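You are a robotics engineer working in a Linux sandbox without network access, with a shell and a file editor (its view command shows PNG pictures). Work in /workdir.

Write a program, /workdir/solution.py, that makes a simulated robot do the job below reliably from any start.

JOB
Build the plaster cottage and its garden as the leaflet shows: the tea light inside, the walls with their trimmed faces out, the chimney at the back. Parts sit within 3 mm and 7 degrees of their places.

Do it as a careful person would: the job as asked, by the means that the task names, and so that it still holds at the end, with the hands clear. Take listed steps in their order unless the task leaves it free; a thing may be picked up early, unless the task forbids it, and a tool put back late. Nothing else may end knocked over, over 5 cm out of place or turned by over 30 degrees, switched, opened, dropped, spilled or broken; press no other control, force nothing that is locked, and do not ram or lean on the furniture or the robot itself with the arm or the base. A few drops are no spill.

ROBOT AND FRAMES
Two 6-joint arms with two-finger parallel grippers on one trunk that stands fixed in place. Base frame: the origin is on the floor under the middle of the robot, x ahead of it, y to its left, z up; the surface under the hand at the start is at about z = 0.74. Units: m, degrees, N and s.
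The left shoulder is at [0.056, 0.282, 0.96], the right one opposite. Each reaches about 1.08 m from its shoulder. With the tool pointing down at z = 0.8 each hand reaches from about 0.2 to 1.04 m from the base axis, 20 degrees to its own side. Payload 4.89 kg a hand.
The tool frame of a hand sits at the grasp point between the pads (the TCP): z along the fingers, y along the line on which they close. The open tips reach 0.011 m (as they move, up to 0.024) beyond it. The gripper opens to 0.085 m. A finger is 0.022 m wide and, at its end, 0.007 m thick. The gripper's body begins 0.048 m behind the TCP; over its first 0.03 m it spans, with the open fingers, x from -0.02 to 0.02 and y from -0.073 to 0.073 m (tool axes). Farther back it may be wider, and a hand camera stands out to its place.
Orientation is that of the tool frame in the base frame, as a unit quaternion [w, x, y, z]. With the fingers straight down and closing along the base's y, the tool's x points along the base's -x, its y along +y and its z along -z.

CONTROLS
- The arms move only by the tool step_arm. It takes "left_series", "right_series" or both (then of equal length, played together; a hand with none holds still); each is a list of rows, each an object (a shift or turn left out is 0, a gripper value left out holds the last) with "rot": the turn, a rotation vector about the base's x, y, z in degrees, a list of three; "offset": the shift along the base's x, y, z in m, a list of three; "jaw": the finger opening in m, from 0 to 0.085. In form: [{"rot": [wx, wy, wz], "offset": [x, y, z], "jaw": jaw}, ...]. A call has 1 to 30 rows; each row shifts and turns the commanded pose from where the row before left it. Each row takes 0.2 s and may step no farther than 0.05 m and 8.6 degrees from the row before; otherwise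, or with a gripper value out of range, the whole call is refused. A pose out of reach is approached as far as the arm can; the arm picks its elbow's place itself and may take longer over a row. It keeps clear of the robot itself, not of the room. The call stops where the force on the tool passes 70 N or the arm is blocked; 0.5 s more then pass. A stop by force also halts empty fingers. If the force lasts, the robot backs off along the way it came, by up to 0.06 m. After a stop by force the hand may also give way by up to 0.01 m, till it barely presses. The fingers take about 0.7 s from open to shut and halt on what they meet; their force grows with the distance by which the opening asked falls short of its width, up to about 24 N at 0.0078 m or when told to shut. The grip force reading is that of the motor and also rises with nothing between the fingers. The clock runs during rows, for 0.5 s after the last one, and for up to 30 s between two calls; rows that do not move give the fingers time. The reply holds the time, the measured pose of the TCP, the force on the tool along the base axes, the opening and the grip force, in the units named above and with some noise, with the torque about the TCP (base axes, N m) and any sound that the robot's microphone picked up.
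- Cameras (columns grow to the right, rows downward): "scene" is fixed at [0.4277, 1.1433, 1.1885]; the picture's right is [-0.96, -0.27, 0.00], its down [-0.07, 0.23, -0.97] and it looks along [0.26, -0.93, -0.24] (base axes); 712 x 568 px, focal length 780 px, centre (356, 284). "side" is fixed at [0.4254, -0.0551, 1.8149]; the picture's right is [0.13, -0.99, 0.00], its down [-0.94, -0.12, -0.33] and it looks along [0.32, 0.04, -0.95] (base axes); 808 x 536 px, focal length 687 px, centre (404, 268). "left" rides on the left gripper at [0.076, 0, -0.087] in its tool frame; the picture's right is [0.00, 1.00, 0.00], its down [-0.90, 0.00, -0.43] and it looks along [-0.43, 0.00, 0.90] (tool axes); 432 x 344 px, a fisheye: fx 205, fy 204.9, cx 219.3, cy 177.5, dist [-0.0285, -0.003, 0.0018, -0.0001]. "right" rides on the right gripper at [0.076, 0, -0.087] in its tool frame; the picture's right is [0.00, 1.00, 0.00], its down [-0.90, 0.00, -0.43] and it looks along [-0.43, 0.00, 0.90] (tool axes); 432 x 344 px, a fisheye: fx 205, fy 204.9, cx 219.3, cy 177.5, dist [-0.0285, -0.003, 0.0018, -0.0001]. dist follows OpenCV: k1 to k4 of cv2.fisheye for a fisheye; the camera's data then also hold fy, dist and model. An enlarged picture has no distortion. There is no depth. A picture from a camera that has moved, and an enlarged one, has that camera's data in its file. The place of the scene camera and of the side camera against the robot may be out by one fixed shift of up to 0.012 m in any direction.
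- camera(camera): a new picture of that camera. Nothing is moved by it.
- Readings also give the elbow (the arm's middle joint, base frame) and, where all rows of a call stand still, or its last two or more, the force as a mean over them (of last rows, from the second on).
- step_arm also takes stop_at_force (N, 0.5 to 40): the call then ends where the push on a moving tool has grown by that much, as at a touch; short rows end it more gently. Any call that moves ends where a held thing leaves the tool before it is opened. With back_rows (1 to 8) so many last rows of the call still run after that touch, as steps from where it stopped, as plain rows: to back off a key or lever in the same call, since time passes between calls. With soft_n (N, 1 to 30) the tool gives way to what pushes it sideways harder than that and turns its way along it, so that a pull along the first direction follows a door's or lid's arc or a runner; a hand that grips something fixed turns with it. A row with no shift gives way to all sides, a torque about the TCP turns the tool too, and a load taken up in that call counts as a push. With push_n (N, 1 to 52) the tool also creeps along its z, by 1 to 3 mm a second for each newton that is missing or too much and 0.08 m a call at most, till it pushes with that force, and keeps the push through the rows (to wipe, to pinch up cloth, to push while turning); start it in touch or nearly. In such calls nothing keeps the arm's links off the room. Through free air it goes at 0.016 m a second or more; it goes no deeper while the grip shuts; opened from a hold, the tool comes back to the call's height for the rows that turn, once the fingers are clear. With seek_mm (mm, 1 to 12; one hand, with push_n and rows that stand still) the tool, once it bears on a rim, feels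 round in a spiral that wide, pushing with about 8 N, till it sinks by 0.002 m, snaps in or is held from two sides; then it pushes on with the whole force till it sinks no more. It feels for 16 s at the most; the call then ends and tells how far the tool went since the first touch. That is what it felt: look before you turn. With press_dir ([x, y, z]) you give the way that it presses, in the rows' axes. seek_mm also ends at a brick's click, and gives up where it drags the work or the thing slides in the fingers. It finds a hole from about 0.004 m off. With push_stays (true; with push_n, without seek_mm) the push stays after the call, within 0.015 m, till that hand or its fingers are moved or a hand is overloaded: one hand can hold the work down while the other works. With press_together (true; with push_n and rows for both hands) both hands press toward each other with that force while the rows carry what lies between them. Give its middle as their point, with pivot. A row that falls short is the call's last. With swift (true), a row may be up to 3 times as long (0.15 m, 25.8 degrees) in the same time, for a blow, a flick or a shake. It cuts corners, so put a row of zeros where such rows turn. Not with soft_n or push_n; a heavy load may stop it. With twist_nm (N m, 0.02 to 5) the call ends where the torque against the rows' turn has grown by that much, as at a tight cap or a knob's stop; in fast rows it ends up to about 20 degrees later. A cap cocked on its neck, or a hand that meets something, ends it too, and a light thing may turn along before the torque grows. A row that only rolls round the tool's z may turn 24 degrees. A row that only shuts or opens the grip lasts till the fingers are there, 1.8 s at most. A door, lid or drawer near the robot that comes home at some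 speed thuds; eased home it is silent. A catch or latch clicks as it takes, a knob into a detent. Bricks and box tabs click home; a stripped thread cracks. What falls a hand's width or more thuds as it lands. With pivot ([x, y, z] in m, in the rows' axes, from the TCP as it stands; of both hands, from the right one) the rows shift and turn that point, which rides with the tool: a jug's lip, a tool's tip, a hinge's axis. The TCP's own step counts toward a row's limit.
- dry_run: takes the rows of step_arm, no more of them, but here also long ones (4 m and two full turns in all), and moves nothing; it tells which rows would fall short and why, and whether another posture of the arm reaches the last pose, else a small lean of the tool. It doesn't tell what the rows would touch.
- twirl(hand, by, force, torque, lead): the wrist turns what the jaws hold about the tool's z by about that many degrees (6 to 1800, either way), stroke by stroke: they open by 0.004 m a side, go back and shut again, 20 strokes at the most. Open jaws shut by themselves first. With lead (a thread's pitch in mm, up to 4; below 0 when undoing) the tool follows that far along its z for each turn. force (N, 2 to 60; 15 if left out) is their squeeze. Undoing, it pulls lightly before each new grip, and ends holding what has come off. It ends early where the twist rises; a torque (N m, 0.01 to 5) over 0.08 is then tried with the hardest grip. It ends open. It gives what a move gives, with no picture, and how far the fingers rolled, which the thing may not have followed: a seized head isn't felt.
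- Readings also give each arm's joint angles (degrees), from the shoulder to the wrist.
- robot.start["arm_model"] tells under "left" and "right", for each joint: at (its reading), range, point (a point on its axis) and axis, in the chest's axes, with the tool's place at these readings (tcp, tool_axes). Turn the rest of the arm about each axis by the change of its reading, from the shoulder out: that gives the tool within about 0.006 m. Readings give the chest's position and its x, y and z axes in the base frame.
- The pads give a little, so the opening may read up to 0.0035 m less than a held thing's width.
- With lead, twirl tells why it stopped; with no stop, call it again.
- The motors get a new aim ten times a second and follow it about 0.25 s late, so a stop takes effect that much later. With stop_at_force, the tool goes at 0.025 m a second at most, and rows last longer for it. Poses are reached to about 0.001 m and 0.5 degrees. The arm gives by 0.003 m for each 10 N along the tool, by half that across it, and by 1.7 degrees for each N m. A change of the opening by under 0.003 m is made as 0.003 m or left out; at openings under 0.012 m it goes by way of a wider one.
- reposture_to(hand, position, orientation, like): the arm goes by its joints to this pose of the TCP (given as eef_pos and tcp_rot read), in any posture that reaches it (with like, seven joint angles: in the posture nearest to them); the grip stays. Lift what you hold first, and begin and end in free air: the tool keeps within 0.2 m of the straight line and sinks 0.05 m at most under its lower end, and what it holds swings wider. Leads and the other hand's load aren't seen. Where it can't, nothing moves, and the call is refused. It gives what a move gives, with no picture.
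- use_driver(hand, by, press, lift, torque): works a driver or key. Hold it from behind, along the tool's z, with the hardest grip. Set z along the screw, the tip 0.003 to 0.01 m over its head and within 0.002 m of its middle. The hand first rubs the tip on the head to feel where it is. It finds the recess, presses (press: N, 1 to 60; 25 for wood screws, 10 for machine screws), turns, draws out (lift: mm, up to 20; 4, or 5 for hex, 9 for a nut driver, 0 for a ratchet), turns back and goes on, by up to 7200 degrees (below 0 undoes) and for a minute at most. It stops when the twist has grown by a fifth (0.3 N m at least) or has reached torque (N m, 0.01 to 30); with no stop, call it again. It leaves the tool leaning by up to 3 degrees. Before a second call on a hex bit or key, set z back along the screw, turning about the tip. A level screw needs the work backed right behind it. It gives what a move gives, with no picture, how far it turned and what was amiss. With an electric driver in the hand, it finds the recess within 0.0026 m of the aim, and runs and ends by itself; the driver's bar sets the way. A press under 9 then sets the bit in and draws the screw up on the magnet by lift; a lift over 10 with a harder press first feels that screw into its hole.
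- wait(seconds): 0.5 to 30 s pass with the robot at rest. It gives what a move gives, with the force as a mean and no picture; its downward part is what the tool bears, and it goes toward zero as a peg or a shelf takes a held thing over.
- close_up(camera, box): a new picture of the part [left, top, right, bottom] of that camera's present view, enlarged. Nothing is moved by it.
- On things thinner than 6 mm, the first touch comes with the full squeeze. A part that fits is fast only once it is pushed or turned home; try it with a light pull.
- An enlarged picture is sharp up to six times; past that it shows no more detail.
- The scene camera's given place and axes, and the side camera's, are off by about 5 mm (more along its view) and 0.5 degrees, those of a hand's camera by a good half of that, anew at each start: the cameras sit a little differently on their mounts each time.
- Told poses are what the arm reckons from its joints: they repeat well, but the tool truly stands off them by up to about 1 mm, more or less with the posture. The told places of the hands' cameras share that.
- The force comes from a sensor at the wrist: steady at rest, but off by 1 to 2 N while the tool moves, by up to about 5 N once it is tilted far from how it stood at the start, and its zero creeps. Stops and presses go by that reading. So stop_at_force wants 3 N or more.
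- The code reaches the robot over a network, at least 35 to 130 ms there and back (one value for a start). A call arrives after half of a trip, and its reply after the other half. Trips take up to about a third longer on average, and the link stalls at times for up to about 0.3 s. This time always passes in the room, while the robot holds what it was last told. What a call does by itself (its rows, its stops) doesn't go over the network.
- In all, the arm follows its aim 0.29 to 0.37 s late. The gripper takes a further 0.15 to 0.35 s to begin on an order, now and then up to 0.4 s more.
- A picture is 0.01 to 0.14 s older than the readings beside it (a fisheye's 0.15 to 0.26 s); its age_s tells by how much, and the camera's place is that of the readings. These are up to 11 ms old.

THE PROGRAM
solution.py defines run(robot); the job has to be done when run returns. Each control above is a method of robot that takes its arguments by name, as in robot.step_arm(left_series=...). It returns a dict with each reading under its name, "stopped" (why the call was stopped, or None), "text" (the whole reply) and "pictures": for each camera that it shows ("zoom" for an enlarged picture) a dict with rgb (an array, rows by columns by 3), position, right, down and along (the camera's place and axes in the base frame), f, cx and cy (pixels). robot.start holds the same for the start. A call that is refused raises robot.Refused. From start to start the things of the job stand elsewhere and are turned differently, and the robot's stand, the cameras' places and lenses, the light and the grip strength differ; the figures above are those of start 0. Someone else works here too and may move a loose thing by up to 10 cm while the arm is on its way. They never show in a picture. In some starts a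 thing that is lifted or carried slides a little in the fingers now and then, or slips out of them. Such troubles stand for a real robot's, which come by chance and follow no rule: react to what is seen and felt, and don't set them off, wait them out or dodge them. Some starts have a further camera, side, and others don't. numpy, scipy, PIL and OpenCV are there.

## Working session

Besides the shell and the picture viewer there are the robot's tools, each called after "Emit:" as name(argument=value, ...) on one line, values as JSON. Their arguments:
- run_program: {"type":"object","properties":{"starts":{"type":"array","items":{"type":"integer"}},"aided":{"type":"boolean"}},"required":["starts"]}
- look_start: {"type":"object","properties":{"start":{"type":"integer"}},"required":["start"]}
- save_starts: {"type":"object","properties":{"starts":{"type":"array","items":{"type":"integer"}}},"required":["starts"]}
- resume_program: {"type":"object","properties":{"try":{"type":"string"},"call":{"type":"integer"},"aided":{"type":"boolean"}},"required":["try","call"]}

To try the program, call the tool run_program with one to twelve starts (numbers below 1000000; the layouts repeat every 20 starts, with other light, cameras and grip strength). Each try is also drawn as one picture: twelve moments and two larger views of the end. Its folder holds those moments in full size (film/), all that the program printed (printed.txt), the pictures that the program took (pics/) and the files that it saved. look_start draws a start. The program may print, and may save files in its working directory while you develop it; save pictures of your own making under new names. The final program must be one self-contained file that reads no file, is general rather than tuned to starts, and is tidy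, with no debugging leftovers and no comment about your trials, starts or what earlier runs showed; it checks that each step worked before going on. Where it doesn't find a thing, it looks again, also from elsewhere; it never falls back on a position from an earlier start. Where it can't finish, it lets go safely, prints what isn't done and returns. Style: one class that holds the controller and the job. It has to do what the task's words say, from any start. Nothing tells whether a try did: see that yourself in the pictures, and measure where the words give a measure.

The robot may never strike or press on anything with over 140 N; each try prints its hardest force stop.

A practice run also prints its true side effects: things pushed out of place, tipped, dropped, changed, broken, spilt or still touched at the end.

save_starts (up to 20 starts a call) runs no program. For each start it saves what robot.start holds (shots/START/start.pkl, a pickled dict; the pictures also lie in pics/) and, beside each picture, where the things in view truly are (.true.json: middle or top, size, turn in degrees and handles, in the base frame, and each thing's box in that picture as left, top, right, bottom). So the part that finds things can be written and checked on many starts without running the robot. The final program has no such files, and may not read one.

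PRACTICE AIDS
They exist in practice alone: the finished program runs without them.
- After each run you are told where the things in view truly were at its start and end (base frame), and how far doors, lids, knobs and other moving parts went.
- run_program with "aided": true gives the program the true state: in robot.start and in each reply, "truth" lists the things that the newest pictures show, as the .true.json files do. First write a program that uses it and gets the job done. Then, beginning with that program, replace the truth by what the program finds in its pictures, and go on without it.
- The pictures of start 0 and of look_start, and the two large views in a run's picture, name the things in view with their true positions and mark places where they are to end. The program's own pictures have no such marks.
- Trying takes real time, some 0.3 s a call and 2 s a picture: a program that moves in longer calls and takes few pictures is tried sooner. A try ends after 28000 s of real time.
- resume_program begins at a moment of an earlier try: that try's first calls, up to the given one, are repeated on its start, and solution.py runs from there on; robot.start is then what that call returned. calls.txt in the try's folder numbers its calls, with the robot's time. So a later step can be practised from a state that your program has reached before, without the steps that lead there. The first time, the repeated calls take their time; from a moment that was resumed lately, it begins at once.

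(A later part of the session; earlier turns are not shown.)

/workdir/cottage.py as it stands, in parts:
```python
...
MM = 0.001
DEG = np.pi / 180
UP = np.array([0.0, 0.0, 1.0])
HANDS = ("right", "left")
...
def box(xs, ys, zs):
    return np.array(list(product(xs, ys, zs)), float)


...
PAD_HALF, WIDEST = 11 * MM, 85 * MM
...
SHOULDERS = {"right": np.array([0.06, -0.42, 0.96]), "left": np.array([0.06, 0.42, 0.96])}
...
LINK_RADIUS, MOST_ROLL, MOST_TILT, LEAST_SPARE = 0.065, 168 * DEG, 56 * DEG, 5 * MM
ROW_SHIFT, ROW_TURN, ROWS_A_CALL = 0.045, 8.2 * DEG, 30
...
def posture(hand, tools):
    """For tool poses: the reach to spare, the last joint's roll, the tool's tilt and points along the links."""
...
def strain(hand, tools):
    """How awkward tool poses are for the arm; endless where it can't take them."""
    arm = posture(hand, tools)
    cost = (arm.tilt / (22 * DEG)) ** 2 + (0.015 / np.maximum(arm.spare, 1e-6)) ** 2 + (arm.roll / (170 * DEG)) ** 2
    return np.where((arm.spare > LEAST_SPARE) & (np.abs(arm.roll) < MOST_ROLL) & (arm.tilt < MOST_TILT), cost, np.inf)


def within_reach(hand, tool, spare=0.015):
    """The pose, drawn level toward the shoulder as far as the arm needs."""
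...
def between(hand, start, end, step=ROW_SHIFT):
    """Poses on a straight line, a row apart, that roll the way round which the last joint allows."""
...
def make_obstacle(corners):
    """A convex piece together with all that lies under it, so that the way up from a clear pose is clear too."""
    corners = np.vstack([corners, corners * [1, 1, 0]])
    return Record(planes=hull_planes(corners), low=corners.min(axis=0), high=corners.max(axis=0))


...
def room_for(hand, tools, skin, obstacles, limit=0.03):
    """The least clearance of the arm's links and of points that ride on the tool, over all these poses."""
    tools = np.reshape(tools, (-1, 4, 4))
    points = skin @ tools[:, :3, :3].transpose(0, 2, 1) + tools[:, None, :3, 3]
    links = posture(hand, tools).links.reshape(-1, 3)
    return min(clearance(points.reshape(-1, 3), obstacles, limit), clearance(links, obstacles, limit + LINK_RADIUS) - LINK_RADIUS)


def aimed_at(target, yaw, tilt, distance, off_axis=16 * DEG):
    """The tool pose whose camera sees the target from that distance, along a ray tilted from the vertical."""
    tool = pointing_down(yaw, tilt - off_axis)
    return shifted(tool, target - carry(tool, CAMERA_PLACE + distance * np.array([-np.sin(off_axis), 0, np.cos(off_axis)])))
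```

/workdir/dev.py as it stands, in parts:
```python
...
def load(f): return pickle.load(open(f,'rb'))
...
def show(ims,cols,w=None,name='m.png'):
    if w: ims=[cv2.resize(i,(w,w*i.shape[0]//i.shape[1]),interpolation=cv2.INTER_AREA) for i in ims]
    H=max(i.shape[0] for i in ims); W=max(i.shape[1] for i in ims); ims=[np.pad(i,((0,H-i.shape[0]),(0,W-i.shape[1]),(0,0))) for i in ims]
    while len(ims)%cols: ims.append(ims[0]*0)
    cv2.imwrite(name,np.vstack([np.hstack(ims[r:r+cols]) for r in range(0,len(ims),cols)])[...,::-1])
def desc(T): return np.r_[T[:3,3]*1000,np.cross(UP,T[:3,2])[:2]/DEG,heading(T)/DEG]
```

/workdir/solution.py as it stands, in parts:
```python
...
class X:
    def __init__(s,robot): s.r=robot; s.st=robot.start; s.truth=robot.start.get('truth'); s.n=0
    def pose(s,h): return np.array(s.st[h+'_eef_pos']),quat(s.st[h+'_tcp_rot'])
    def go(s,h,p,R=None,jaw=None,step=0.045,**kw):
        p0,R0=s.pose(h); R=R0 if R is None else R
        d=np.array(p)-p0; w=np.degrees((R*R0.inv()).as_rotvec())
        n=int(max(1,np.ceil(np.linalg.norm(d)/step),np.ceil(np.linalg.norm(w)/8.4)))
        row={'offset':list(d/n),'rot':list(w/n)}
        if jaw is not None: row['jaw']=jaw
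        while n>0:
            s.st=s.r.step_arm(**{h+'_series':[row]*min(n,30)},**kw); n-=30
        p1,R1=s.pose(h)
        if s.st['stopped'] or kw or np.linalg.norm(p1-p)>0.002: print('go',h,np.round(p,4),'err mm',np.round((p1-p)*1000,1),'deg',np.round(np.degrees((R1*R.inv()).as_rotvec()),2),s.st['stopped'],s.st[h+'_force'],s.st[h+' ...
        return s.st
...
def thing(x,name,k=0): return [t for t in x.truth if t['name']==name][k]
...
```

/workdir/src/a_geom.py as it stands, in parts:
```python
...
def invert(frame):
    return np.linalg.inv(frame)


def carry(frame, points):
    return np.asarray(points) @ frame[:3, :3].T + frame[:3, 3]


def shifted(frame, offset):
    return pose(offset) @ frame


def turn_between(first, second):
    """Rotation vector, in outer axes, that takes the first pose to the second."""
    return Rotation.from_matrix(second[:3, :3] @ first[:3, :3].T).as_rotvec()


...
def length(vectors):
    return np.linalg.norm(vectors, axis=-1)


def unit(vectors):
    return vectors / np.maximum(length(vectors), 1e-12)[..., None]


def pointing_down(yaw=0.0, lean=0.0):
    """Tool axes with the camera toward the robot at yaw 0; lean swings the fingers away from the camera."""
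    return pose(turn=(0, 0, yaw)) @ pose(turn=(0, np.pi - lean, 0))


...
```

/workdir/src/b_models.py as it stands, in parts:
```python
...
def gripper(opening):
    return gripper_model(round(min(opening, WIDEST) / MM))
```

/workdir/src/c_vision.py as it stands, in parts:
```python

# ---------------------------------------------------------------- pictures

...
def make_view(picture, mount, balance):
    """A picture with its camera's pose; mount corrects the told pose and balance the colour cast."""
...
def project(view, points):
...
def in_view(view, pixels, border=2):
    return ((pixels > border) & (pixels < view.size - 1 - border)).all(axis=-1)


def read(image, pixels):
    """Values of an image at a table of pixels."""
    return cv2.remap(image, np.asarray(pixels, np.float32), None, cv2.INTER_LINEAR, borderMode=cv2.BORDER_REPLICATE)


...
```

```bash
cd /workdir && cat > src/h_robot.py <<'E'


# ---------------------------------------------------------------- the controller and the job

TABLE, TABLE_TINT = 0.74, np.array([0.93, 1.0, 1.05])
NEAREST_WALL = -0.55
TRAVEL_LEVEL = 0.125
PARKS = {"right": (0.36, -0.33, 1.05), "left": (0.33, 0.48, 1.05)}
TILES = [(0.62, -0.05), (0.92, -0.05), (0.92, -0.33), (0.62, -0.33), (0.62, -0.62), (0.92, -0.62), (0.62, 0.22), (0.92, 0.22)]
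TILE_HALF = 0.2


class Setback(Exception):
    """A step didn't work out."""


class CottageBuilder:
    def __init__(self, robot):
        self.robot, self.readings = robot, robot.start
        self.hands = {}
        for name in HANDS:
            lens, tool = make_view(robot.start["pictures"][name], np.eye(4), 1), self.tool(name)
            self.hands[name] = Record(name=name, aim=tool, opening=WIDEST, lens=lens, seat=invert(tool) @ lens.told,
                                      mount=np.eye(4), balance=colour_balance(lens, TABLE, TABLE_TINT), calibrated=False)
        self.hand = None
        self.load = None
        self.things = []
        self.table = TABLE
        self.wall = min(NEAREST_WALL, posture("right", self.tool("right")).links[:, 1].min() - LINK_RADIUS - 0.025)

    # ------------------------------------------------------------ moving

    def tool(self, name=None):
        name = name or self.hand.name
        w, x, y, z = self.readings[name + "_tcp_rot"]
        return pose(self.readings[name + "_eef_pos"], Rotation.from_quat([x, y, z, w]).as_rotvec())

    def gap(self):
        return self.readings[self.hand.name + "_gripper_width"]

    def play(self, tools, **options):
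        """Sends one row for each pose; False if the robot stopped on the way."""
        rows = [{"offset": (end - start)[:3, 3].tolist(), "rot": (turn_between(start, end) / DEG).tolist(), "jaw": self.hand.opening}
                for start, end in zip([self.hand.aim, *tools], tools)]
        self.hand.aim = tools[-1]
        for first in range(0, len(rows), ROWS_A_CALL):
            self.readings = self.robot.step_arm(**{self.hand.name + "_series": rows[first:first + ROWS_A_CALL]}, **options)
            if self.readings["stopped"]:
                self.hand.aim = self.tool()
                return False
        return True

    def near(self, goal, shift=3 * MM, turn=1.5 * DEG):
        return length((goal - self.tool())[:3, 3]) < shift and length(turn_between(self.tool(), goal)) < turn

    def go(self, *stops, step=ROW_SHIFT):
        """Moves through free air by way of these poses and comes to rest at the last."""
        for _ in range(3):
            tools = [self.hand.aim]
            for stop in stops:
                tools += between(self.hand.name, tools[-1], stop, step)
            if not self.play(tools[1:] + [stops[-1]]):
                raise Setback("the arm was stopped: " + self.readings["stopped"])
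            for _ in range(4):
                if self.near(stops[-1]):
                    return
                self.readings = self.robot.wait(seconds=0.5)
            self.hand.aim, stops = self.tool(), stops[-1:]
        raise Setback("the arm fell short")

    def obstacles(self, but=()):
        room = [box((0, 2), (-2, 2), [self.table]), box((-1, 2), (-2, self.wall), [3])]
        return [make_obstacle(piece) for piece in room] + [piece for thing in self.things if thing not in but for piece in thing.obstacles]

    def cargo(self):
        """Points on the hand and on what it holds, in the tool's axes."""
        if self.load is None:
            return gripper(self.hand.opening).skin
        shape = self.load.part.shape
        return np.vstack([gripper(self.load.grip.width).skin, carry(self.load.held, np.vstack([shape.corners, shape.points]))])

    def aloft(self, tool, level=TRAVEL_LEVEL):
        """The pose, raised till the hand and its load are at that level over the table, and within reach."""
        lowest = carry(tool, self.cargo())[:, 2].min()
        return within_reach(self.hand.name, shifted(tool, UP * max(0.0, self.table + level - lowest)))

    def travel(self, goal):
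        """Moves to a pose in free air, over the top of everything."""
        name, start, skin = self.hand.name, self.hand.aim, self.cargo()
        obstacles = self.obstacles(but=[self.load.part] if self.load else [])
        wanted = min(0.02, room_for(name, [start, goal], skin, obstacles) - 2 * MM)
        for inward, level in product((0, 0.12), (TRAVEL_LEVEL, 0.18, 0.24, 0.3)):
            first, last = self.aloft(start, level), self.aloft(goal, level)
            drawn = [shifted(tool, unit(-tool[:3, 3] * [1, 1, 0]) * inward) for tool in (first, last) if inward]
            stops = [start, first, *drawn, last, goal]
            stops = [start] + [stop for before, stop in zip(stops, stops[1:]) if not np.allclose(before, stop)]
            tools = np.array([start] + [tool for pair in zip(stops, stops[1:]) for tool in between(name, *pair, 0.015)])
            if posture(name, tools).spare.min() > LEAST_SPARE / 2 and room_for(name, tools, skin, obstacles) >= wanted:
                return self.go(*stops[1:] or [goal])
        raise Setback("no clear way for the hand")

    def park(self):
        self.hand.opening = WIDEST
        self.travel(shifted(pointing_down(), PARKS[self.hand.name]))

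    def use(self, name):
        """Makes this the working hand, with the other one out of its way."""
        if self.hand is None:
            self.hand = self.hands[HANDS[1 - HANDS.index(name)]]
        if self.hand.name != name:
            self.park()
            self.hand = self.hands[name]

    # ------------------------------------------------------------ looking

    def preview(self, tool):
        """The geometry of the whole picture that the hand's camera would take from a tool pose."""
        lens = self.hand.lens
        return Record(camera=tool @ self.hand.seat @ self.hand.mount, size=lens.size, focal=lens.focal, centre=lens.centre, bend=lens.bend)

    def picture(self, points=None):
        """A new view; enlarged to frame the points, if any are given."""
        if points is None:
            self.readings, key = self.robot.camera(camera=self.hand.name), self.hand.name
        else:
            whole = self.preview(self.tool())
            pixels = np.clip(project(whole, points), 0, whole.size)
            low, high = pixels.min(axis=0), pixels.max(axis=0)
            half = np.clip((high - low).max() / 2, 36, 140)
            middle = np.clip((low + high) / 2, half, whole.size - half)
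            frame = np.rint(np.r_[middle - half, middle + half]).astype(int).tolist()
            self.readings, key = self.robot.close_up(camera=self.hand.name, box=frame), "zoom"
        view = make_view(self.readings["pictures"][key], self.hand.mount, self.hand.balance)
        view.tool, view.fingers = self.tool(), (self.tool(), gripper(self.gap()).planes, 2 * MM)
        return view

    def bearing(self, point, name=None):
        out = point - SHOULDERS[name or self.hand.name]
        return np.arctan2(out[1], out[0])

    def station(self, target, yaws, tilts, distances):
        """The easiest pose from which the camera is aimed at the target, or None."""
        tools = np.array([aimed_at(target, *choice) for choice in product(yaws, tilts, distances)])
        costs = strain(self.hand.name, tools)
        obstacles = self.obstacles()
        for k in np.argsort(costs)[:np.isfinite(costs).sum()]:
            if room_for(self.hand.name, tools[k], self.cargo(), obstacles) > 0.024:
                return tools[k]
        return None

    def tile_station(self, x, y):
        target = np.array([x, y, self.table])
        return self.station(target, self.bearing(target) + np.radians([0, -25, -50]), np.radians([8, 16, 24, 32, 40]), (0.47,))

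    def tile_picture(self, x, y):
        return self.picture(box((x - TILE_HALF, x + TILE_HALF), (y - TILE_HALF, y + TILE_HALF), [self.table]))
E
cat >> src/c_vision.py <<'E'


def colour_balance(view, table, tint):
    """Gains for red, green and blue that give the table its usual tint."""
    pixels = project(view, box(np.linspace(0.58, 1.0, 22), np.linspace(-0.55, 0.55, 56), [table]))
    colours = read(view.rgb, pixels[in_view(view, pixels, 30)][None])[0]
    colours = colours[(colours.min(axis=1) > 50) & (colours.max(axis=1) < 250)]
    if len(colours) < 50:
        return np.ones(3)
    return tint / np.median(colours / colours[:, 1:2], axis=0)
E
cat > z_survey.py <<'E'


import pickle
class Dev(CottageBuilder):
    n=0
    def picture(self,points=None,tag=''):
        v=super().picture(points)
        p=dict(self.readings['pictures']['zoom' if points is not None else self.hand.name]); p.update(truth=self.readings.get('truth'),tool=v.tool,jaw=self.gap(),hand=self.hand.name,balance=self.hand.balance,mount=self.hand.mount)
        pickle.dump(p,open('v%03d.pkl'%self.n,'wb')); self.n+=1
        return v
def run(robot):
    b=Dev(robot)
    print({h:np.round(b.hands[h].balance,2).tolist() for h in HANDS})
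    for x,y in TILES:
        b.use('left' if y>0.1 else 'right')
        T=b.tile_station(x,y)
        if T is None: print('no station',x,y); continue
        b.travel(T); b.tile_picture(x,y)
        if x>0.8 or y<-0.5: b.picture()
    print(b.readings['t'])
E
cat > mk.sh <<'E'
#!/bin/bash
cd /workdir; cat src/[a-y]_*.py $1 > solution.py; python3 -c "import solution" && wc -l solution.py
E
chmod +x mk.sh; ./mk.sh z_survey.py
cat > fake.py <<'E'
# kinematic stand-in, to catch programming errors before a real run
from dev import *
class Fake:
    class Refused(Exception): pass
    def __init__(s,i): s.start=load(f'/workdir/shots/{i}/start.pkl'); s.r=dict(s.start); s.T={h:s.tool(h) for h in HANDS}; s.rows=0
    def tool(s,h): w,x,y,z=s.r[h+'_tcp_rot']; return pose(s.r[h+'_eef_pos'],Rotation.from_quat([x,y,z,w]).as_rotvec())
    def step_arm(s,**k):
        s.r=dict(s.r)
        for h in HANDS:
            for row in k.get(h+'_series',[]):
                o=np.array(row.get('offset',[0,0,0])); w=np.array(row.get('rot',[0,0,0])); assert length(o)<=.05 and length(w)<=8.6
                T=s.T[h]; s.T[h]=pose(T[:3,3]+o,w*DEG)@pose(-T[:3,3])@T; s.r['t']+=.2
                if 'jaw' in row: s.r[h+'_gripper_width']=row['jaw']
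            q=Rotation.from_matrix(s.T[h][:3,:3]).as_quat(); s.r[h+'_tcp_rot']=[q[3],*q[:3]]; s.r[h+'_eef_pos']=s.T[h][:3,3].tolist()
        s.r['t']+=.6
        return s.r
    def wait(s,seconds): return s.r
    def camera(s,camera): return s.r
    def close_up(s,camera,box): print(camera,desc(s.T[camera]),posture(camera,s.T[camera]).spare,box); return dict(s.r,pictures={'zoom':s.start['pictures'][camera]})
E
mkdir -p tmp; python3 -c "
from fake import *
import solution
os.chdir('tmp'); t=time.time(); solution.run(Fake(0)); print(time.time()-t)"
```

```text
879 solution.py
{'right': [0.98, 1.0, 1.04], 'left': [1.04, 1.0, 1.01]}
right [ 575.32  -79.52 1104.79   -0.      0.   -146.55] 0.18253192264966822 [114, 22, 330, 239]
right [ 824.65  -91.02 1093.79   -3.15    7.32 -156.72] 0.040316679016932366 [124, 23, 330, 230]
right [ 816.77 -340.8  1093.79   -0.83    7.93 -174.03] 0.10389659199820667 [134, 41, 319, 226]
right [ 568.49 -315.36 1104.79    0.      0.    164.13] 0.25945580566502735 [114, 37, 309, 231]
right [ 551.4  -435.01 1051.47   21.85    8.1   110.35] 0.3640568654235214 [130, 17, 336, 222]
no station 0.92 -0.62
left [ 569.57  238.01 1104.79    0.      0.    160.35] 0.24290332121429548 [111, 33, 312, 234]
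left [ 818.9   243.51 1093.79    1.81    7.77  166.91] 0.08781294421632357 [112, 35, 303, 226]
20.399999999999974
0.27191996574401855
```

```bash
cd /workdir && sed -i 's/np.radians(\[0, -25, -50\]), np.radians(\[8, 16, 24, 32, 40\])/np.radians([0, -25, -50, -75]), np.radians([8, 16, 24, 32, 40, 48])/' src/h_robot.py && ./mk.sh z_survey.py && python3 -c "
from fake import *
import solution
os.chdir('tmp'); solution.run(Fake(0))" | sed -n 6,9p
```

```text
879 solution.py
right [ 551.4  -435.01 1051.47   21.85    8.1   110.35] 0.3640568654235214 [130, 17, 336, 222]
right [ 811.96 -407.12 1020.99   27.07   13.74  116.91] 0.17452151648569325 [125, 7, 338, 220]
left [ 569.57  238.01 1104.79    0.      0.    160.35] 0.24290332121429548 [111, 33, 312, 234]
left [ 818.9   243.51 1093.79    1.81    7.77  166.91] 0.08781294421632357 [112, 35, 303, 226]
```

Emit:
run_program(starts=[1,10,12,14], aided=true)

```text
start 1: the program crashed; ended at 5 s after 3 calls; force stops 0; side effects: none; picture: runs/007_start1/film.png
truly, at the start (base frame, m): garden base middle [0.868, -0.186, 0.748], turned 96.0 degrees; door gable middle [0.892, 0.119, 0.797], turned -95.0 degrees; heart gable middle [0.882, 0.007, 0.797], turned -95.0 degrees; window wall middle [0.827, 0.124, 0.776], turned -95.0 degrees; picket fence middle [0.762, 0.13, 0.768], turned -95.0 degrees; window wall middle [0.817, 0.013, 0.776], turned -95.0 degrees; picket fence middle [0.752, 0.019, 0.768], turned -95.0 degrees; cottage roof middle [0.876, -0.421, 0.78], turned 4.0 degrees; chimney middle [0.946, -0.525, 0.754], turned -87.0 degrees; battery tea light middle [0.712, -0.134, 0.758], turned -131.0 degrees; garden tree middle [0.734, -0.359, 0.772], turned -173.0 degrees; garden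 tree middle [0.763, -0.523, 0.772], turned 166.0 degrees; toadstool middle [0.682, -0.063, 0.758], turned -173.0 degrees; pond frog middle [0.725, -0.292, 0.746], turned 75.0 degrees; gift bow cast middle [0.727, 0.371, 0.746], turned -75.0 degrees
truly, at the end (base frame, m): garden base middle [0.868, -0.186, 0.748], turned 96.0 degrees; door gable middle [0.892, 0.119, 0.797], turned -95.0 degrees; heart gable middle [0.882, 0.007, 0.797], turned -95.0 degrees; window wall middle [0.827, 0.124, 0.776], turned -95.0 degrees; picket fence middle [0.762, 0.13, 0.768], turned -95.0 degrees; window wall middle [0.817, 0.013, 0.776], turned -95.0 degrees; picket fence middle [0.752, 0.019, 0.768], turned -95.0 degrees; cottage roof middle [0.876, -0.421, 0.78], turned 4.0 degrees; chimney middle [0.946, -0.525, 0.754], turned -87.0 degrees; battery tea light middle [0.712, -0.134, 0.758], turned -131.0 degrees; garden tree middle [0.734, -0.359, 0.772], turned -173.0 degrees; garden tree middle [0.763, -0.523, 0.772], turned 166.0 degrees; toadstool middle [0.682, -0.063, 0.758], turned -173.0 degrees; pond frog middle [0.725, -0.292, 0.746], turned 75.0 degrees
{'right': [1.18, 1.0, 0.96], 'left': [0.94, 1.0, 1.08]}
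Traceback (most recent call last):
  File "solution.py", line 877, in run
    b.travel(T); b.tile_picture(x,y)
                 ~~~~~~~~~~~~~~^^^^^
  File "solution.py", line 859, in tile_picture
    return self.picture(box((x - TILE_HALF, x + TILE_HALF), (y - TILE_HALF, y + TILE_HALF), [self.table]))
           ~~~~~~~~~~~~^^^^^^^^^^^^^^^^^^^^^^^^^^^^^^^^^^^^^^^^^^^^^^^^^^^^^^^^^^^^^^^^^^^^^^^^^^^^^^^^^^^
  File "solution.py", line 866, in picture
    v=super().picture(points)
  File "solution.py", line 837, in picture
    view.tool, view.fingers = self.tool(), (self.tool(), gripper(self.gap()).planes, 2 * MM)
                              ~~~~~~~~~^^
  File "solution.py", line 738, in tool
    w, x, y, z = self.readings[name + "_tcp_rot"]
                 ~~~~~~~~~~~~~^^^^^^^^^^^^^^^^^^^
KeyError: 'right_tcp_rot'

start 10: the program crashed; ended at 6 s after 3 calls; force stops 0; side effects: none; picture: runs/007_start10/film.png
truly, at the start (base frame, m): garden base middle [0.834, -0.211, 0.748], turned -90.0 degrees; door gable middle [0.9, 0.146, 0.797], turned -104.0 degrees; heart gable middle [0.873, 0.038, 0.797], turned -104.0 degrees; window wall middle [0.837, 0.162, 0.776], turned -104.0 degrees; picket fence middle [0.774, 0.178, 0.768], turned -104.0 degrees; window wall middle [0.81, 0.054, 0.776], turned -104.0 degrees; picket fence middle [0.747, 0.07, 0.768], turned -104.0 degrees; cottage roof middle [0.7, -0.41, 0.78], turned -2.0 degrees; chimney middle [0.844, -0.403, 0.754], turned -58.0 degrees; battery tea light middle [0.649, -0.261, 0.758], turned 170.0 degrees; garden tree middle [0.74, -0.544, 0.772], turned -69.0 degrees; garden tree middle [0.624, -0.535, 0.772], turned -122.0 degrees; toadstool middle [0.638, 0.058,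 0.758], turned 94.0 degrees; pond frog middle [0.581, -0.271, 0.746], turned 95.0 degrees; panel rack middle [0.824, 0.108, 0.748], turned -104.0 degrees; gift bow cast middle [0.677, 0.371, 0.746], turned -75.0 degrees
truly, at the end (base frame, m): garden base middle [0.834, -0.211, 0.748], turned -90.0 degrees; door gable middle [0.9, 0.146, 0.797], turned -104.0 degrees; heart gable middle [0.873, 0.038, 0.797], turned -104.0 degrees; window wall middle [0.837, 0.162, 0.776], turned -104.0 degrees; picket fence middle [0.774, 0.178, 0.768], turned -104.0 degrees; window wall middle [0.81, 0.054, 0.776], turned -104.0 degrees; picket fence middle [0.747, 0.07, 0.768], turned -104.0 degrees; cottage roof middle [0.7, -0.41, 0.78], turned -2.0 degrees; chimney middle [0.844, -0.403, 0.754], turned -58.0 degrees; battery tea light middle [0.649, -0.261, 0.758], turned 170.0 degrees; garden tree middle [0.74, -0.544, 0.772], turned -69.0 degrees; garden tree middle [0.624, -0.535, 0.772], turned -122.0 degrees; toadstool middle [0.638, 0.058, 0.758], turned 94.0 degrees; pond frog middle [0.581, -0.271, 0.746], turned 95.0 degrees; mini sanding block middle [0.61, 0.59, 0.748], turned -78.0 degrees
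{'right': [1.01, 1.0, 1.04], 'left': [1.0, 1.0, 1.04]}
Traceback (most recent call last):
  File "solution.py", line 877, in run
    b.travel(T); b.tile_picture(x,y)
                 ~~~~~~~~~~~~~~^^^^^
  File "solution.py", line 859, in tile_picture
    return self.picture(box((x - TILE_HALF, x + TILE_HALF), (y - TILE_HALF, y + TILE_HALF), [self.table]))
           ~~~~~~~~~~~~^^^^^^^^^^^^^^^^^^^^^^^^^^^^^^^^^^^^^^^^^^^^^^^^^^^^^^^^^^^^^^^^^^^^^^^^^^^^^^^^^^^
  File "solution.py", line 866, in picture
    v=super().picture(points)
  File "solution.py", line 837, in picture
    view.tool, view.fingers = self.tool(), (self.tool(), gripper(self.gap()).planes, 2 * MM)
                              ~~~~~~~~~^^
  File "solution.py", line 738, in tool
    w, x, y, z = self.readings[name + "_tcp_rot"]
                 ~~~~~~~~~~~~~^^^^^^^^^^^^^^^^^^^
KeyError: 'right_tcp_rot'

start 12: the program crashed; ended at 5 s after 3 calls; force stops 0; side effects: none; picture: runs/007_start12/film.png
truly, at the start (base frame, m): garden base middle [0.825, -0.122, 0.748], turned -89.0 degrees; door gable middle [0.843, 0.224, 0.797], turned -70.0 degrees; heart gable middle [0.881, 0.118, 0.797], turned -70.0 degrees; window wall middle [0.782, 0.202, 0.776], turned -70.0 degrees; picket fence middle [0.721, 0.18, 0.768], turned -70.0 degrees; window wall middle [0.82, 0.097, 0.776], turned -70.0 degrees; picket fence middle [0.758, 0.075, 0.768], turned -70.0 degrees; cottage roof middle [0.986, -0.615, 0.78], turned 168.0 degrees; chimney middle [0.978, -0.432, 0.754], turned 175.0 degrees; battery tea light middle [0.671, -0.156, 0.758], turned 124.0 degrees; garden tree middle [0.88, -0.303, 0.772], turned -10.0 degrees; garden tree middle [0.901, -0.489, 0.772],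 turned -160.0 degrees; toadstool middle [0.956, -0.009, 0.758], turned 135.0 degrees; pond frog middle [0.848, -0.405, 0.746], turned 142.0 degrees; gift bow cast middle [0.727, 0.421, 0.746], turned -75.0 degrees; panel rack middle [0.801, 0.149, 0.748], turned -70.0 degrees
truly, at the end (base frame, m): garden base middle [0.825, -0.122, 0.748], turned -89.0 degrees; door gable middle [0.843, 0.224, 0.797], turned -70.0 degrees; heart gable middle [0.881, 0.118, 0.797], turned -70.0 degrees; window wall middle [0.782, 0.202, 0.776], turned -70.0 degrees; picket fence middle [0.721, 0.18, 0.768], turned -70.0 degrees; window wall middle [0.82, 0.097, 0.776], turned -70.0 degrees; picket fence middle [0.758, 0.075, 0.768], turned -70.0 degrees; cottage roof middle [0.986, -0.615, 0.78], turned 168.0 degrees; chimney middle [0.978, -0.432, 0.754], turned 175.0 degrees; battery tea light middle [0.671, -0.156, 0.758], turned 124.0 degrees; garden tree middle [0.88, -0.303, 0.772], turned -10.0 degrees; garden tree middle [0.901, -0.489, 0.772], turned -160.0 degrees; toadstool middle [0.956, -0.009, 0.758], turned 135.0 degrees; pond frog middle [0.848, -0.405, 0.746], turned 142.0 degrees
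{'right': [0.99, 1.0, 1.05], 'left': [1.03, 1.0, 1.02]}
Traceback (most recent call last):
  File "solution.py", line 877, in run
    b.travel(T); b.tile_picture(x,y)
                 ~~~~~~~~~~~~~~^^^^^
  File "solution.py", line 859, in tile_picture
    return self.picture(box((x - TILE_HALF, x + TILE_HALF), (y - TILE_HALF, y + TILE_HALF), [self.table]))
           ~~~~~~~~~~~~^^^^^^^^^^^^^^^^^^^^^^^^^^^^^^^^^^^^^^^^^^^^^^^^^^^^^^^^^^^^^^^^^^^^^^^^^^^^^^^^^^^
  File "solution.py", line 866, in picture
    v=super().picture(points)
  File "solution.py", line 837, in picture
    view.tool, view.fingers = self.tool(), (self.tool(), gripper(self.gap()).planes, 2 * MM)
                              ~~~~~~~~~^^
  File "solution.py", line 738, in tool
    w, x, y, z = self.readings[name + "_tcp_rot"]
                 ~~~~~~~~~~~~~^^^^^^^^^^^^^^^^^^^
KeyError: 'right_tcp_rot'

start 14: the program crashed; ended at 6 s after 3 calls; force stops 0; side effects: none; picture: runs/007_start14/film.png
truly, at the start (base frame, m): garden base middle [0.856, -0.244, 0.748], turned -86.0 degrees; door gable middle [0.914, 0.096, 0.797], turned -110.0 degrees; heart gable middle [0.875, -0.009, 0.797], turned -110.0 degrees; window wall middle [0.853, 0.119, 0.776], turned -110.0 degrees; picket fence middle [0.792, 0.141, 0.768], turned -110.0 degrees; window wall middle [0.814, 0.014, 0.776], turned -110.0 degrees; picket fence middle [0.753, 0.036, 0.768], turned -110.0 degrees; cottage roof middle [0.854, -0.567, 0.78], turned -180.0 degrees; chimney middle [0.877, -0.722, 0.754], turned -4.0 degrees; battery tea light middle [0.651, -0.266, 0.758], turned 174.0 degrees; garden tree middle [0.943, -0.399, 0.772], turned 79.0 degrees; garden tree middle [1.039, -0.421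, 0.772], turned -152.0 degrees; toadstool middle [0.655, -0.4, 0.758], turned 93.0 degrees; pond frog middle [0.674, -0.51, 0.746], turned 148.0 degrees; panel rack middle [0.834, 0.066, 0.748], turned -110.0 degrees; gift bow cast middle [0.727, 0.321, 0.746], turned -75.0 degrees
truly, at the end (base frame, m): garden base middle [0.856, -0.244, 0.748], turned -86.0 degrees; door gable middle [0.914, 0.096, 0.797], turned -110.0 degrees; heart gable middle [0.875, -0.009, 0.797], turned -110.0 degrees; window wall middle [0.853, 0.119, 0.776], turned -110.0 degrees; picket fence middle [0.792, 0.141, 0.768], turned -110.0 degrees; window wall middle [0.814, 0.014, 0.776], turned -110.0 degrees; picket fence middle [0.753, 0.036, 0.768], turned -110.0 degrees; cottage roof middle [0.854, -0.567, 0.78], turned -180.0 degrees; chimney middle [0.877, -0.722, 0.754], turned -4.0 degrees; battery tea light middle [0.651, -0.266, 0.758], turned 174.0 degrees; garden tree middle [0.943, -0.399, 0.772], turned 79.0 degrees; garden tree middle [1.039, -0.421, 0.772], turned -152.0 degrees; toadstool middle [0.655, -0.4, 0.758], turned 93.0 degrees; pond frog middle [0.674, -0.51, 0.746], turned 148.0 degrees
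{'right': [1.04, 1.0, 1.01], 'left': [1.02, 1.0, 1.01]}
Traceback (most recent call last):
  File "solution.py", line 877, in run
    b.travel(T); b.tile_picture(x,y)
                 ~~~~~~~~~~~~~~^^^^^
  File "solution.py", line 859, in tile_picture
    return self.picture(box((x - TILE_HALF, x + TILE_HALF), (y - TILE_HALF, y + TILE_HALF), [self.table]))
           ~~~~~~~~~~~~^^^^^^^^^^^^^^^^^^^^^^^^^^^^^^^^^^^^^^^^^^^^^^^^^^^^^^^^^^^^^^^^^^^^^^^^^^^^^^^^^^^
  File "solution.py", line 866, in picture
    v=super().picture(points)
  File "solution.py", line 837, in picture
    view.tool, view.fingers = self.tool(), (self.tool(), gripper(self.gap()).planes, 2 * MM)
                              ~~~~~~~~~^^
  File "solution.py", line 738, in tool
    w, x, y, z = self.readings[name + "_tcp_rot"]
                 ~~~~~~~~~~~~~^^^^^^^^^^^^^^^^^^^
KeyError: 'right_tcp_rot'
```

```bash
ls /workdir/runs
```

```text
002_start0
003_start0
004_start0
005_start0
006_start0
007_start1
007_start10
007_start12
007_start14
```

```bash
cd /workdir && python3 - <<'E'
s=open('src/h_robot.py').read()
s=s.replace('''            self.readings, key = self.robot.camera(camera=self.hand.name), self.hand.name''','''            picture = self.robot.camera(camera=self.hand.name)["pictures"][self.hand.name]''')
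s=s.replace('''            self.readings, key = self.robot.close_up(camera=self.hand.name, box=frame), "zoom"
        view = make_view(self.readings["pictures"][key], self.hand.mount, self.hand.balance)
        view.tool, view.fingers = self.tool(), (self.tool(), gripper(self.gap()).planes, 2 * MM)
''','''            picture = self.robot.close_up(camera=self.hand.name, box=frame)["pictures"]["zoom"]
        view = make_view(picture, self.hand.mount, self.hand.balance)
        view.tool = view.told @ invert(self.hand.seat)
        view.fingers = (view.tool, gripper(self.gap()).planes, 2 * MM)
''')
open('src/h_robot.py','w').write(s)
E
cat > z_spy.py <<'E'


import pickle
class Spy:
    def __init__(s,r): s.r=r; s.start=r.start; s.Refused=r.Refused; s.truth=r.start.get('truth'); s.pic=None
    def __getattr__(s,k):
        def f(**a):
            o=getattr(s.r,k)(**a)
            if o.get('pictures'): s.pic=list(o['pictures'].values())[0]
            if o.get('truth') is not None: s.truth=o['truth']
            return o
        return f
class Saver(CottageBuilder):
    n=0
    def picture(self,points=None):
        v=super().picture(points); v.n=self.n
        p=dict(self.robot.pic); p.update(truth=self.robot.truth,tool=v.tool,jaw=self.gap(),hand=self.hand.name,balance=self.hand.balance,mount=self.hand.mount,
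            things=[(t.kind,t.pose,t.place) for t in self.things],table=self.table,held=self.load.held if self.load else None,t=self.readings['t'])
        pickle.dump(p,open('v%03d.pkl'%self.n,'wb')); self.n+=1
        return v
E
cat > z_survey.py <<'E'
def run(robot):
    b=Saver(Spy(robot))
    print({h:np.round(b.hands[h].balance,2).tolist() for h in HANDS})
    for x,y in TILES:
        b.use('left' if y>0.1 else 'right')
        T=b.tile_station(x,y)
        if T is None: print('no station',x,y); continue
        b.travel(T); b.tile_picture(x,y)
        if x>0.8 or y<-0.5: b.picture()
    print(b.readings['t'])
E
./mk.sh "z_spy.py z_survey.py"; rm -r runs/007*
```

```text
890 solution.py
```

Emit:
run_program(starts=[1,10,12,14], aided=true)

```text
start 1: the program ran to its end; ended at 27 s after 23 calls; force stops 0; side effects: none; picture: runs/008_start1/film.png
truly, at the start (base frame, m): garden base middle [0.868, -0.186, 0.748], turned 96.0 degrees; door gable middle [0.892, 0.119, 0.797], turned -95.0 degrees; heart gable middle [0.882, 0.007, 0.797], turned -95.0 degrees; window wall middle [0.827, 0.124, 0.776], turned -95.0 degrees; picket fence middle [0.762, 0.13, 0.768], turned -95.0 degrees; window wall middle [0.817, 0.013, 0.776], turned -95.0 degrees; picket fence middle [0.752, 0.019, 0.768], turned -95.0 degrees; cottage roof middle [0.876, -0.421, 0.78], turned 4.0 degrees; chimney middle [0.946, -0.525, 0.754], turned -87.0 degrees; battery tea light middle [0.712, -0.134, 0.758], turned -131.0 degrees; garden tree middle [0.734, -0.359, 0.772], turned -173.0 degrees; garden tree middle [0.763, -0.523, 0.772], turned 166.0 degrees; toadstool middle [0.682, -0.063, 0.758], turned -173.0 degrees; pond frog middle [0.725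, -0.292, 0.746], turned 75.0 degrees; gift bow cast middle [0.727, 0.371, 0.746], turned -75.0 degrees
truly, at the end (base frame, m): garden base middle [0.868, -0.186, 0.748], turned 96.0 degrees; door gable middle [0.892, 0.119, 0.797], turned -95.0 degrees; heart gable middle [0.882, 0.007, 0.797], turned -95.0 degrees; window wall middle [0.827, 0.124, 0.776], turned -95.0 degrees; picket fence middle [0.762, 0.13, 0.768], turned -95.0 degrees; window wall middle [0.817, 0.013, 0.776], turned -95.0 degrees; picket fence middle [0.752, 0.019, 0.768], turned -95.0 degrees; cottage roof middle [0.876, -0.421, 0.78], turned 4.0 degrees; chimney middle [0.946, -0.525, 0.754], turned -87.0 degrees; battery tea light middle [0.712, -0.134, 0.758], turned -131.0 degrees; garden tree middle [0.734, -0.359, 0.772], turned -173.0 degrees; garden tree middle [0.763, -0.523, 0.772], turned 166.0 degrees; toadstool middle [0.682, -0.063, 0.758], turned -173.0 degrees; pond frog middle [0.725, -0.292, 0.746], turned 75.0 degrees; gift heart cast middle [0.811, 0.373, 0.746], turned -50.0 degrees; gift bow cast middle [0.727, 0.371, 0.746], turned -75.0 degrees
{'right': [1.18, 1.0, 0.96], 'left': [0.94, 1.0, 1.08]}
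27.1

start 10: the program ran to its end; ended at 26 s after 23 calls; force stops 0; side effects: none; picture: runs/008_start10/film.png
truly, at the start (base frame, m): garden base middle [0.834, -0.211, 0.748], turned -90.0 degrees; door gable middle [0.9, 0.146, 0.797], turned -104.0 degrees; heart gable middle [0.873, 0.038, 0.797], turned -104.0 degrees; window wall middle [0.837, 0.162, 0.776], turned -104.0 degrees; picket fence middle [0.774, 0.178, 0.768], turned -104.0 degrees; window wall middle [0.81, 0.054, 0.776], turned -104.0 degrees; picket fence middle [0.747, 0.07, 0.768], turned -104.0 degrees; cottage roof middle [0.7, -0.41, 0.78], turned -2.0 degrees; chimney middle [0.844, -0.403, 0.754], turned -58.0 degrees; battery tea light middle [0.649, -0.261, 0.758], turned 170.0 degrees; garden tree middle [0.74, -0.544, 0.772], turned -69.0 degrees; garden tree middle [0.624, -0.535, 0.772], turned -122.0 degrees; toadstool middle [0.638, 0.058, 0.758], turned 94.0 degrees; pond frog middle [0.581, -0.271, 0.746], turned 95.0 degrees; panel rack middle [0.824, 0.108, 0.748], turned -104.0 degrees; gift bow cast middle [0.677, 0.371, 0.746], turned -75.0 degrees
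truly, at the end (base frame, m): garden base middle [0.834, -0.211, 0.748], turned -90.0 degrees; door gable middle [0.9, 0.146, 0.797], turned -104.0 degrees; heart gable middle [0.873, 0.038, 0.797], turned -104.0 degrees; window wall middle [0.837, 0.162, 0.776], turned -104.0 degrees; picket fence middle [0.774, 0.178, 0.768], turned -104.0 degrees; window wall middle [0.81, 0.054, 0.776], turned -104.0 degrees; picket fence middle [0.747, 0.07, 0.768], turned -104.0 degrees; cottage roof middle [0.7, -0.41, 0.78], turned -2.0 degrees; chimney middle [0.844, -0.403, 0.754], turned -58.0 degrees; battery tea light middle [0.649, -0.261, 0.758], turned 170.0 degrees; garden tree middle [0.74, -0.544, 0.772], turned -69.0 degrees; garden tree middle [0.624, -0.535, 0.772], turned -122.0 degrees; toadstool middle [0.638, 0.058, 0.758], turned 94.0 degrees; pond frog middle [0.581, -0.271, 0.746], turned 95.0 degrees; panel rack middle [0.824, 0.108, 0.748], turned -104.0 degrees; gift heart cast middle [0.761, 0.373, 0.746], turned -50.0 degrees
{'right': [1.01, 1.0, 1.04], 'left': [1.0, 1.0, 1.04]}
25.7

start 12: the program ran to its end; ended at 27 s after 23 calls; force stops 0; side effects: none; picture: runs/008_start12/film.png
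truly, at the start (base frame, m): garden base middle [0.825, -0.122, 0.748], turned -89.0 degrees; door gable middle [0.843, 0.224, 0.797], turned -70.0 degrees; heart gable middle [0.881, 0.118, 0.797], turned -70.0 degrees; window wall middle [0.782, 0.202, 0.776], turned -70.0 degrees; picket fence middle [0.721, 0.18, 0.768], turned -70.0 degrees; window wall middle [0.82, 0.097, 0.776], turned -70.0 degrees; picket fence middle [0.758, 0.075, 0.768], turned -70.0 degrees; cottage roof middle [0.986, -0.615, 0.78], turned 168.0 degrees; chimney middle [0.978, -0.432, 0.754], turned 175.0 degrees; battery tea light middle [0.671, -0.156, 0.758], turned 124.0 degrees; garden tree middle [0.88, -0.303, 0.772], turned -10.0 degrees; garden tree middle [0.901, -0.489, 0.772], turned -160.0 degrees; toadstool middle [0.956, -0.009, 0.758], turned 135.0 degrees; pond frog middle [0.848, -0.405, 0.746], turned 142.0 degrees; gift bow cast middle [0.727, 0.421, 0.746], turned -75.0 degrees; panel rack middle [0.801, 0.149, 0.748], turned -70.0 degrees
truly, at the end (base frame, m): garden base middle [0.825, -0.122, 0.748], turned -89.0 degrees; door gable middle [0.843, 0.224, 0.797], turned -70.0 degrees; heart gable middle [0.881, 0.118, 0.797], turned -70.0 degrees; window wall middle [0.782, 0.202, 0.776], turned -70.0 degrees; picket fence middle [0.721, 0.18, 0.768], turned -70.0 degrees; window wall middle [0.82, 0.097, 0.776], turned -70.0 degrees; picket fence middle [0.758, 0.075, 0.768], turned -70.0 degrees; cottage roof middle [0.986, -0.615, 0.78], turned 168.0 degrees; chimney middle [0.978, -0.432, 0.754], turned 175.0 degrees; battery tea light middle [0.671, -0.156, 0.758], turned 124.0 degrees; garden tree middle [0.88, -0.303, 0.772], turned -10.0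 degrees; garden tree middle [0.901, -0.489, 0.772], turned -160.0 degrees; toadstool middle [0.956, -0.009, 0.758], turned 135.0 degrees; pond frog middle [0.848, -0.405, 0.746], turned 142.0 degrees; panel rack middle [0.801, 0.149, 0.748], turned -70.0 degrees; gift heart cast middle [0.811, 0.423, 0.746], turned -50.0 degrees
{'right': [0.99, 1.0, 1.05], 'left': [1.03, 1.0, 1.02]}
26.2

start 14: the program ran to its end; ended at 26 s after 23 calls; force stops 0; side effects: none; picture: runs/008_start14/film.png
truly, at the start (base frame, m): garden base middle [0.856, -0.244, 0.748], turned -86.0 degrees; door gable middle [0.914, 0.096, 0.797], turned -110.0 degrees; heart gable middle [0.875, -0.009, 0.797], turned -110.0 degrees; window wall middle [0.853, 0.119, 0.776], turned -110.0 degrees; picket fence middle [0.792, 0.141, 0.768], turned -110.0 degrees; window wall middle [0.814, 0.014, 0.776], turned -110.0 degrees; picket fence middle [0.753, 0.036, 0.768], turned -110.0 degrees; cottage roof middle [0.854, -0.567, 0.78], turned -180.0 degrees; chimney middle [0.877, -0.722, 0.754], turned -4.0 degrees; battery tea light middle [0.651, -0.266, 0.758], turned 174.0 degrees; garden tree middle [0.943, -0.399, 0.772], turned 79.0 degrees; garden tree middle [1.039, -0.421, 0.772], turned -152.0 degrees; toadstool middle [0.655, -0.4, 0.758], turned 93.0 degrees; pond frog middle [0.674, -0.51, 0.746], turned 148.0 degrees; panel rack middle [0.834, 0.066, 0.748], turned -110.0 degrees; gift bow cast middle [0.727, 0.321, 0.746], turned -75.0 degrees
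truly, at the end (base frame, m): garden base middle [0.856, -0.244, 0.748], turned -86.0 degrees; door gable middle [0.914, 0.096, 0.797], turned -110.0 degrees; heart gable middle [0.875, -0.009, 0.797], turned -110.0 degrees; window wall middle [0.853, 0.119, 0.776], turned -110.0 degrees; picket fence middle [0.792, 0.141, 0.768], turned -110.0 degrees; window wall middle [0.814, 0.014, 0.776], turned -110.0 degrees; picket fence middle [0.753, 0.036, 0.768], turned -110.0 degrees; cottage roof middle [0.854, -0.567, 0.78], turned -180.0 degrees; chimney middle [0.877, -0.722, 0.754], turned -4.0 degrees; battery tea light middle [0.651, -0.266, 0.758], turned 174.0 degrees; garden tree middle [0.943, -0.399, 0.772], turned 79.0 degrees; garden tree middle [1.039, -0.421, 0.772], turned -152.0 degrees; toadstool middle [0.655, -0.4, 0.758], turned 93.0 degrees; pond frog middle [0.674, -0.51, 0.746], turned 148.0 degrees; gift heart cast middle [0.811, 0.323, 0.746], turned -50.0 degrees; gift bow cast middle [0.727, 0.321, 0.746], turned -75.0 degrees
{'right': [1.04, 1.0, 1.01], 'left': [1.02, 1.0, 1.01]}
25.5
```

```bash
ls /workdir/runs; ls -l --time-style=full-iso /workdir/runs/008*/v000.pkl; df -h /workdir | tail -1
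```

```text
002_start0
003_start0
004_start0
005_start0
006_start0
008_start1
008_start10
008_start12
008_start14
-rw-r--r-- 1 agent agent 562669 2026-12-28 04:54:31.885739938 +0000 /workdir/runs/008_start1/v000.pkl
-rw-r--r-- 1 agent agent 562801 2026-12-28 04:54:32.838483599 +0000 /workdir/runs/008_start10/v000.pkl
-rw-r--r-- 1 agent agent 562669 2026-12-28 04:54:32.760129633 +0000 /workdir/runs/008_start12/v000.pkl
-rw-r--r-- 1 agent agent 562669 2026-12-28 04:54:33.097060464 +0000 /workdir/runs/008_start14/v000.pkl
/dev/vda        252G  1.8G   80G   3% /
```

```bash
cd /workdir && cat >> dev.py <<'E'
def view_of(f,mount=None):
    p=load(f); v=make_view(p,p['mount'] if mount is None else mount,p['balance']); v.tool=p['tool']; v.fingers=(v.tool,gripper(p['jaw']).planes,2*MM); v.p=p; v.f=f; return v
def rgb8(v): return np.clip(v.rgb,0,255).astype(np.uint8)
def label(im,t):
    im=np.ascontiguousarray(im); cv2.putText(im,t,(3,14),0,0.5,(0,0,0),3); cv2.putText(im,t,(3,14),0,0.5,(255,255,0),1); return im
E
python3 -c "
from dev import *
show([label(rgb8(view_of(f))[::-1,::-1],f[9:-4]) for f in sorted(glob.glob('runs/008_start1[04]/v*.pkl'))],7,285)"
```

```text
(no output)
```

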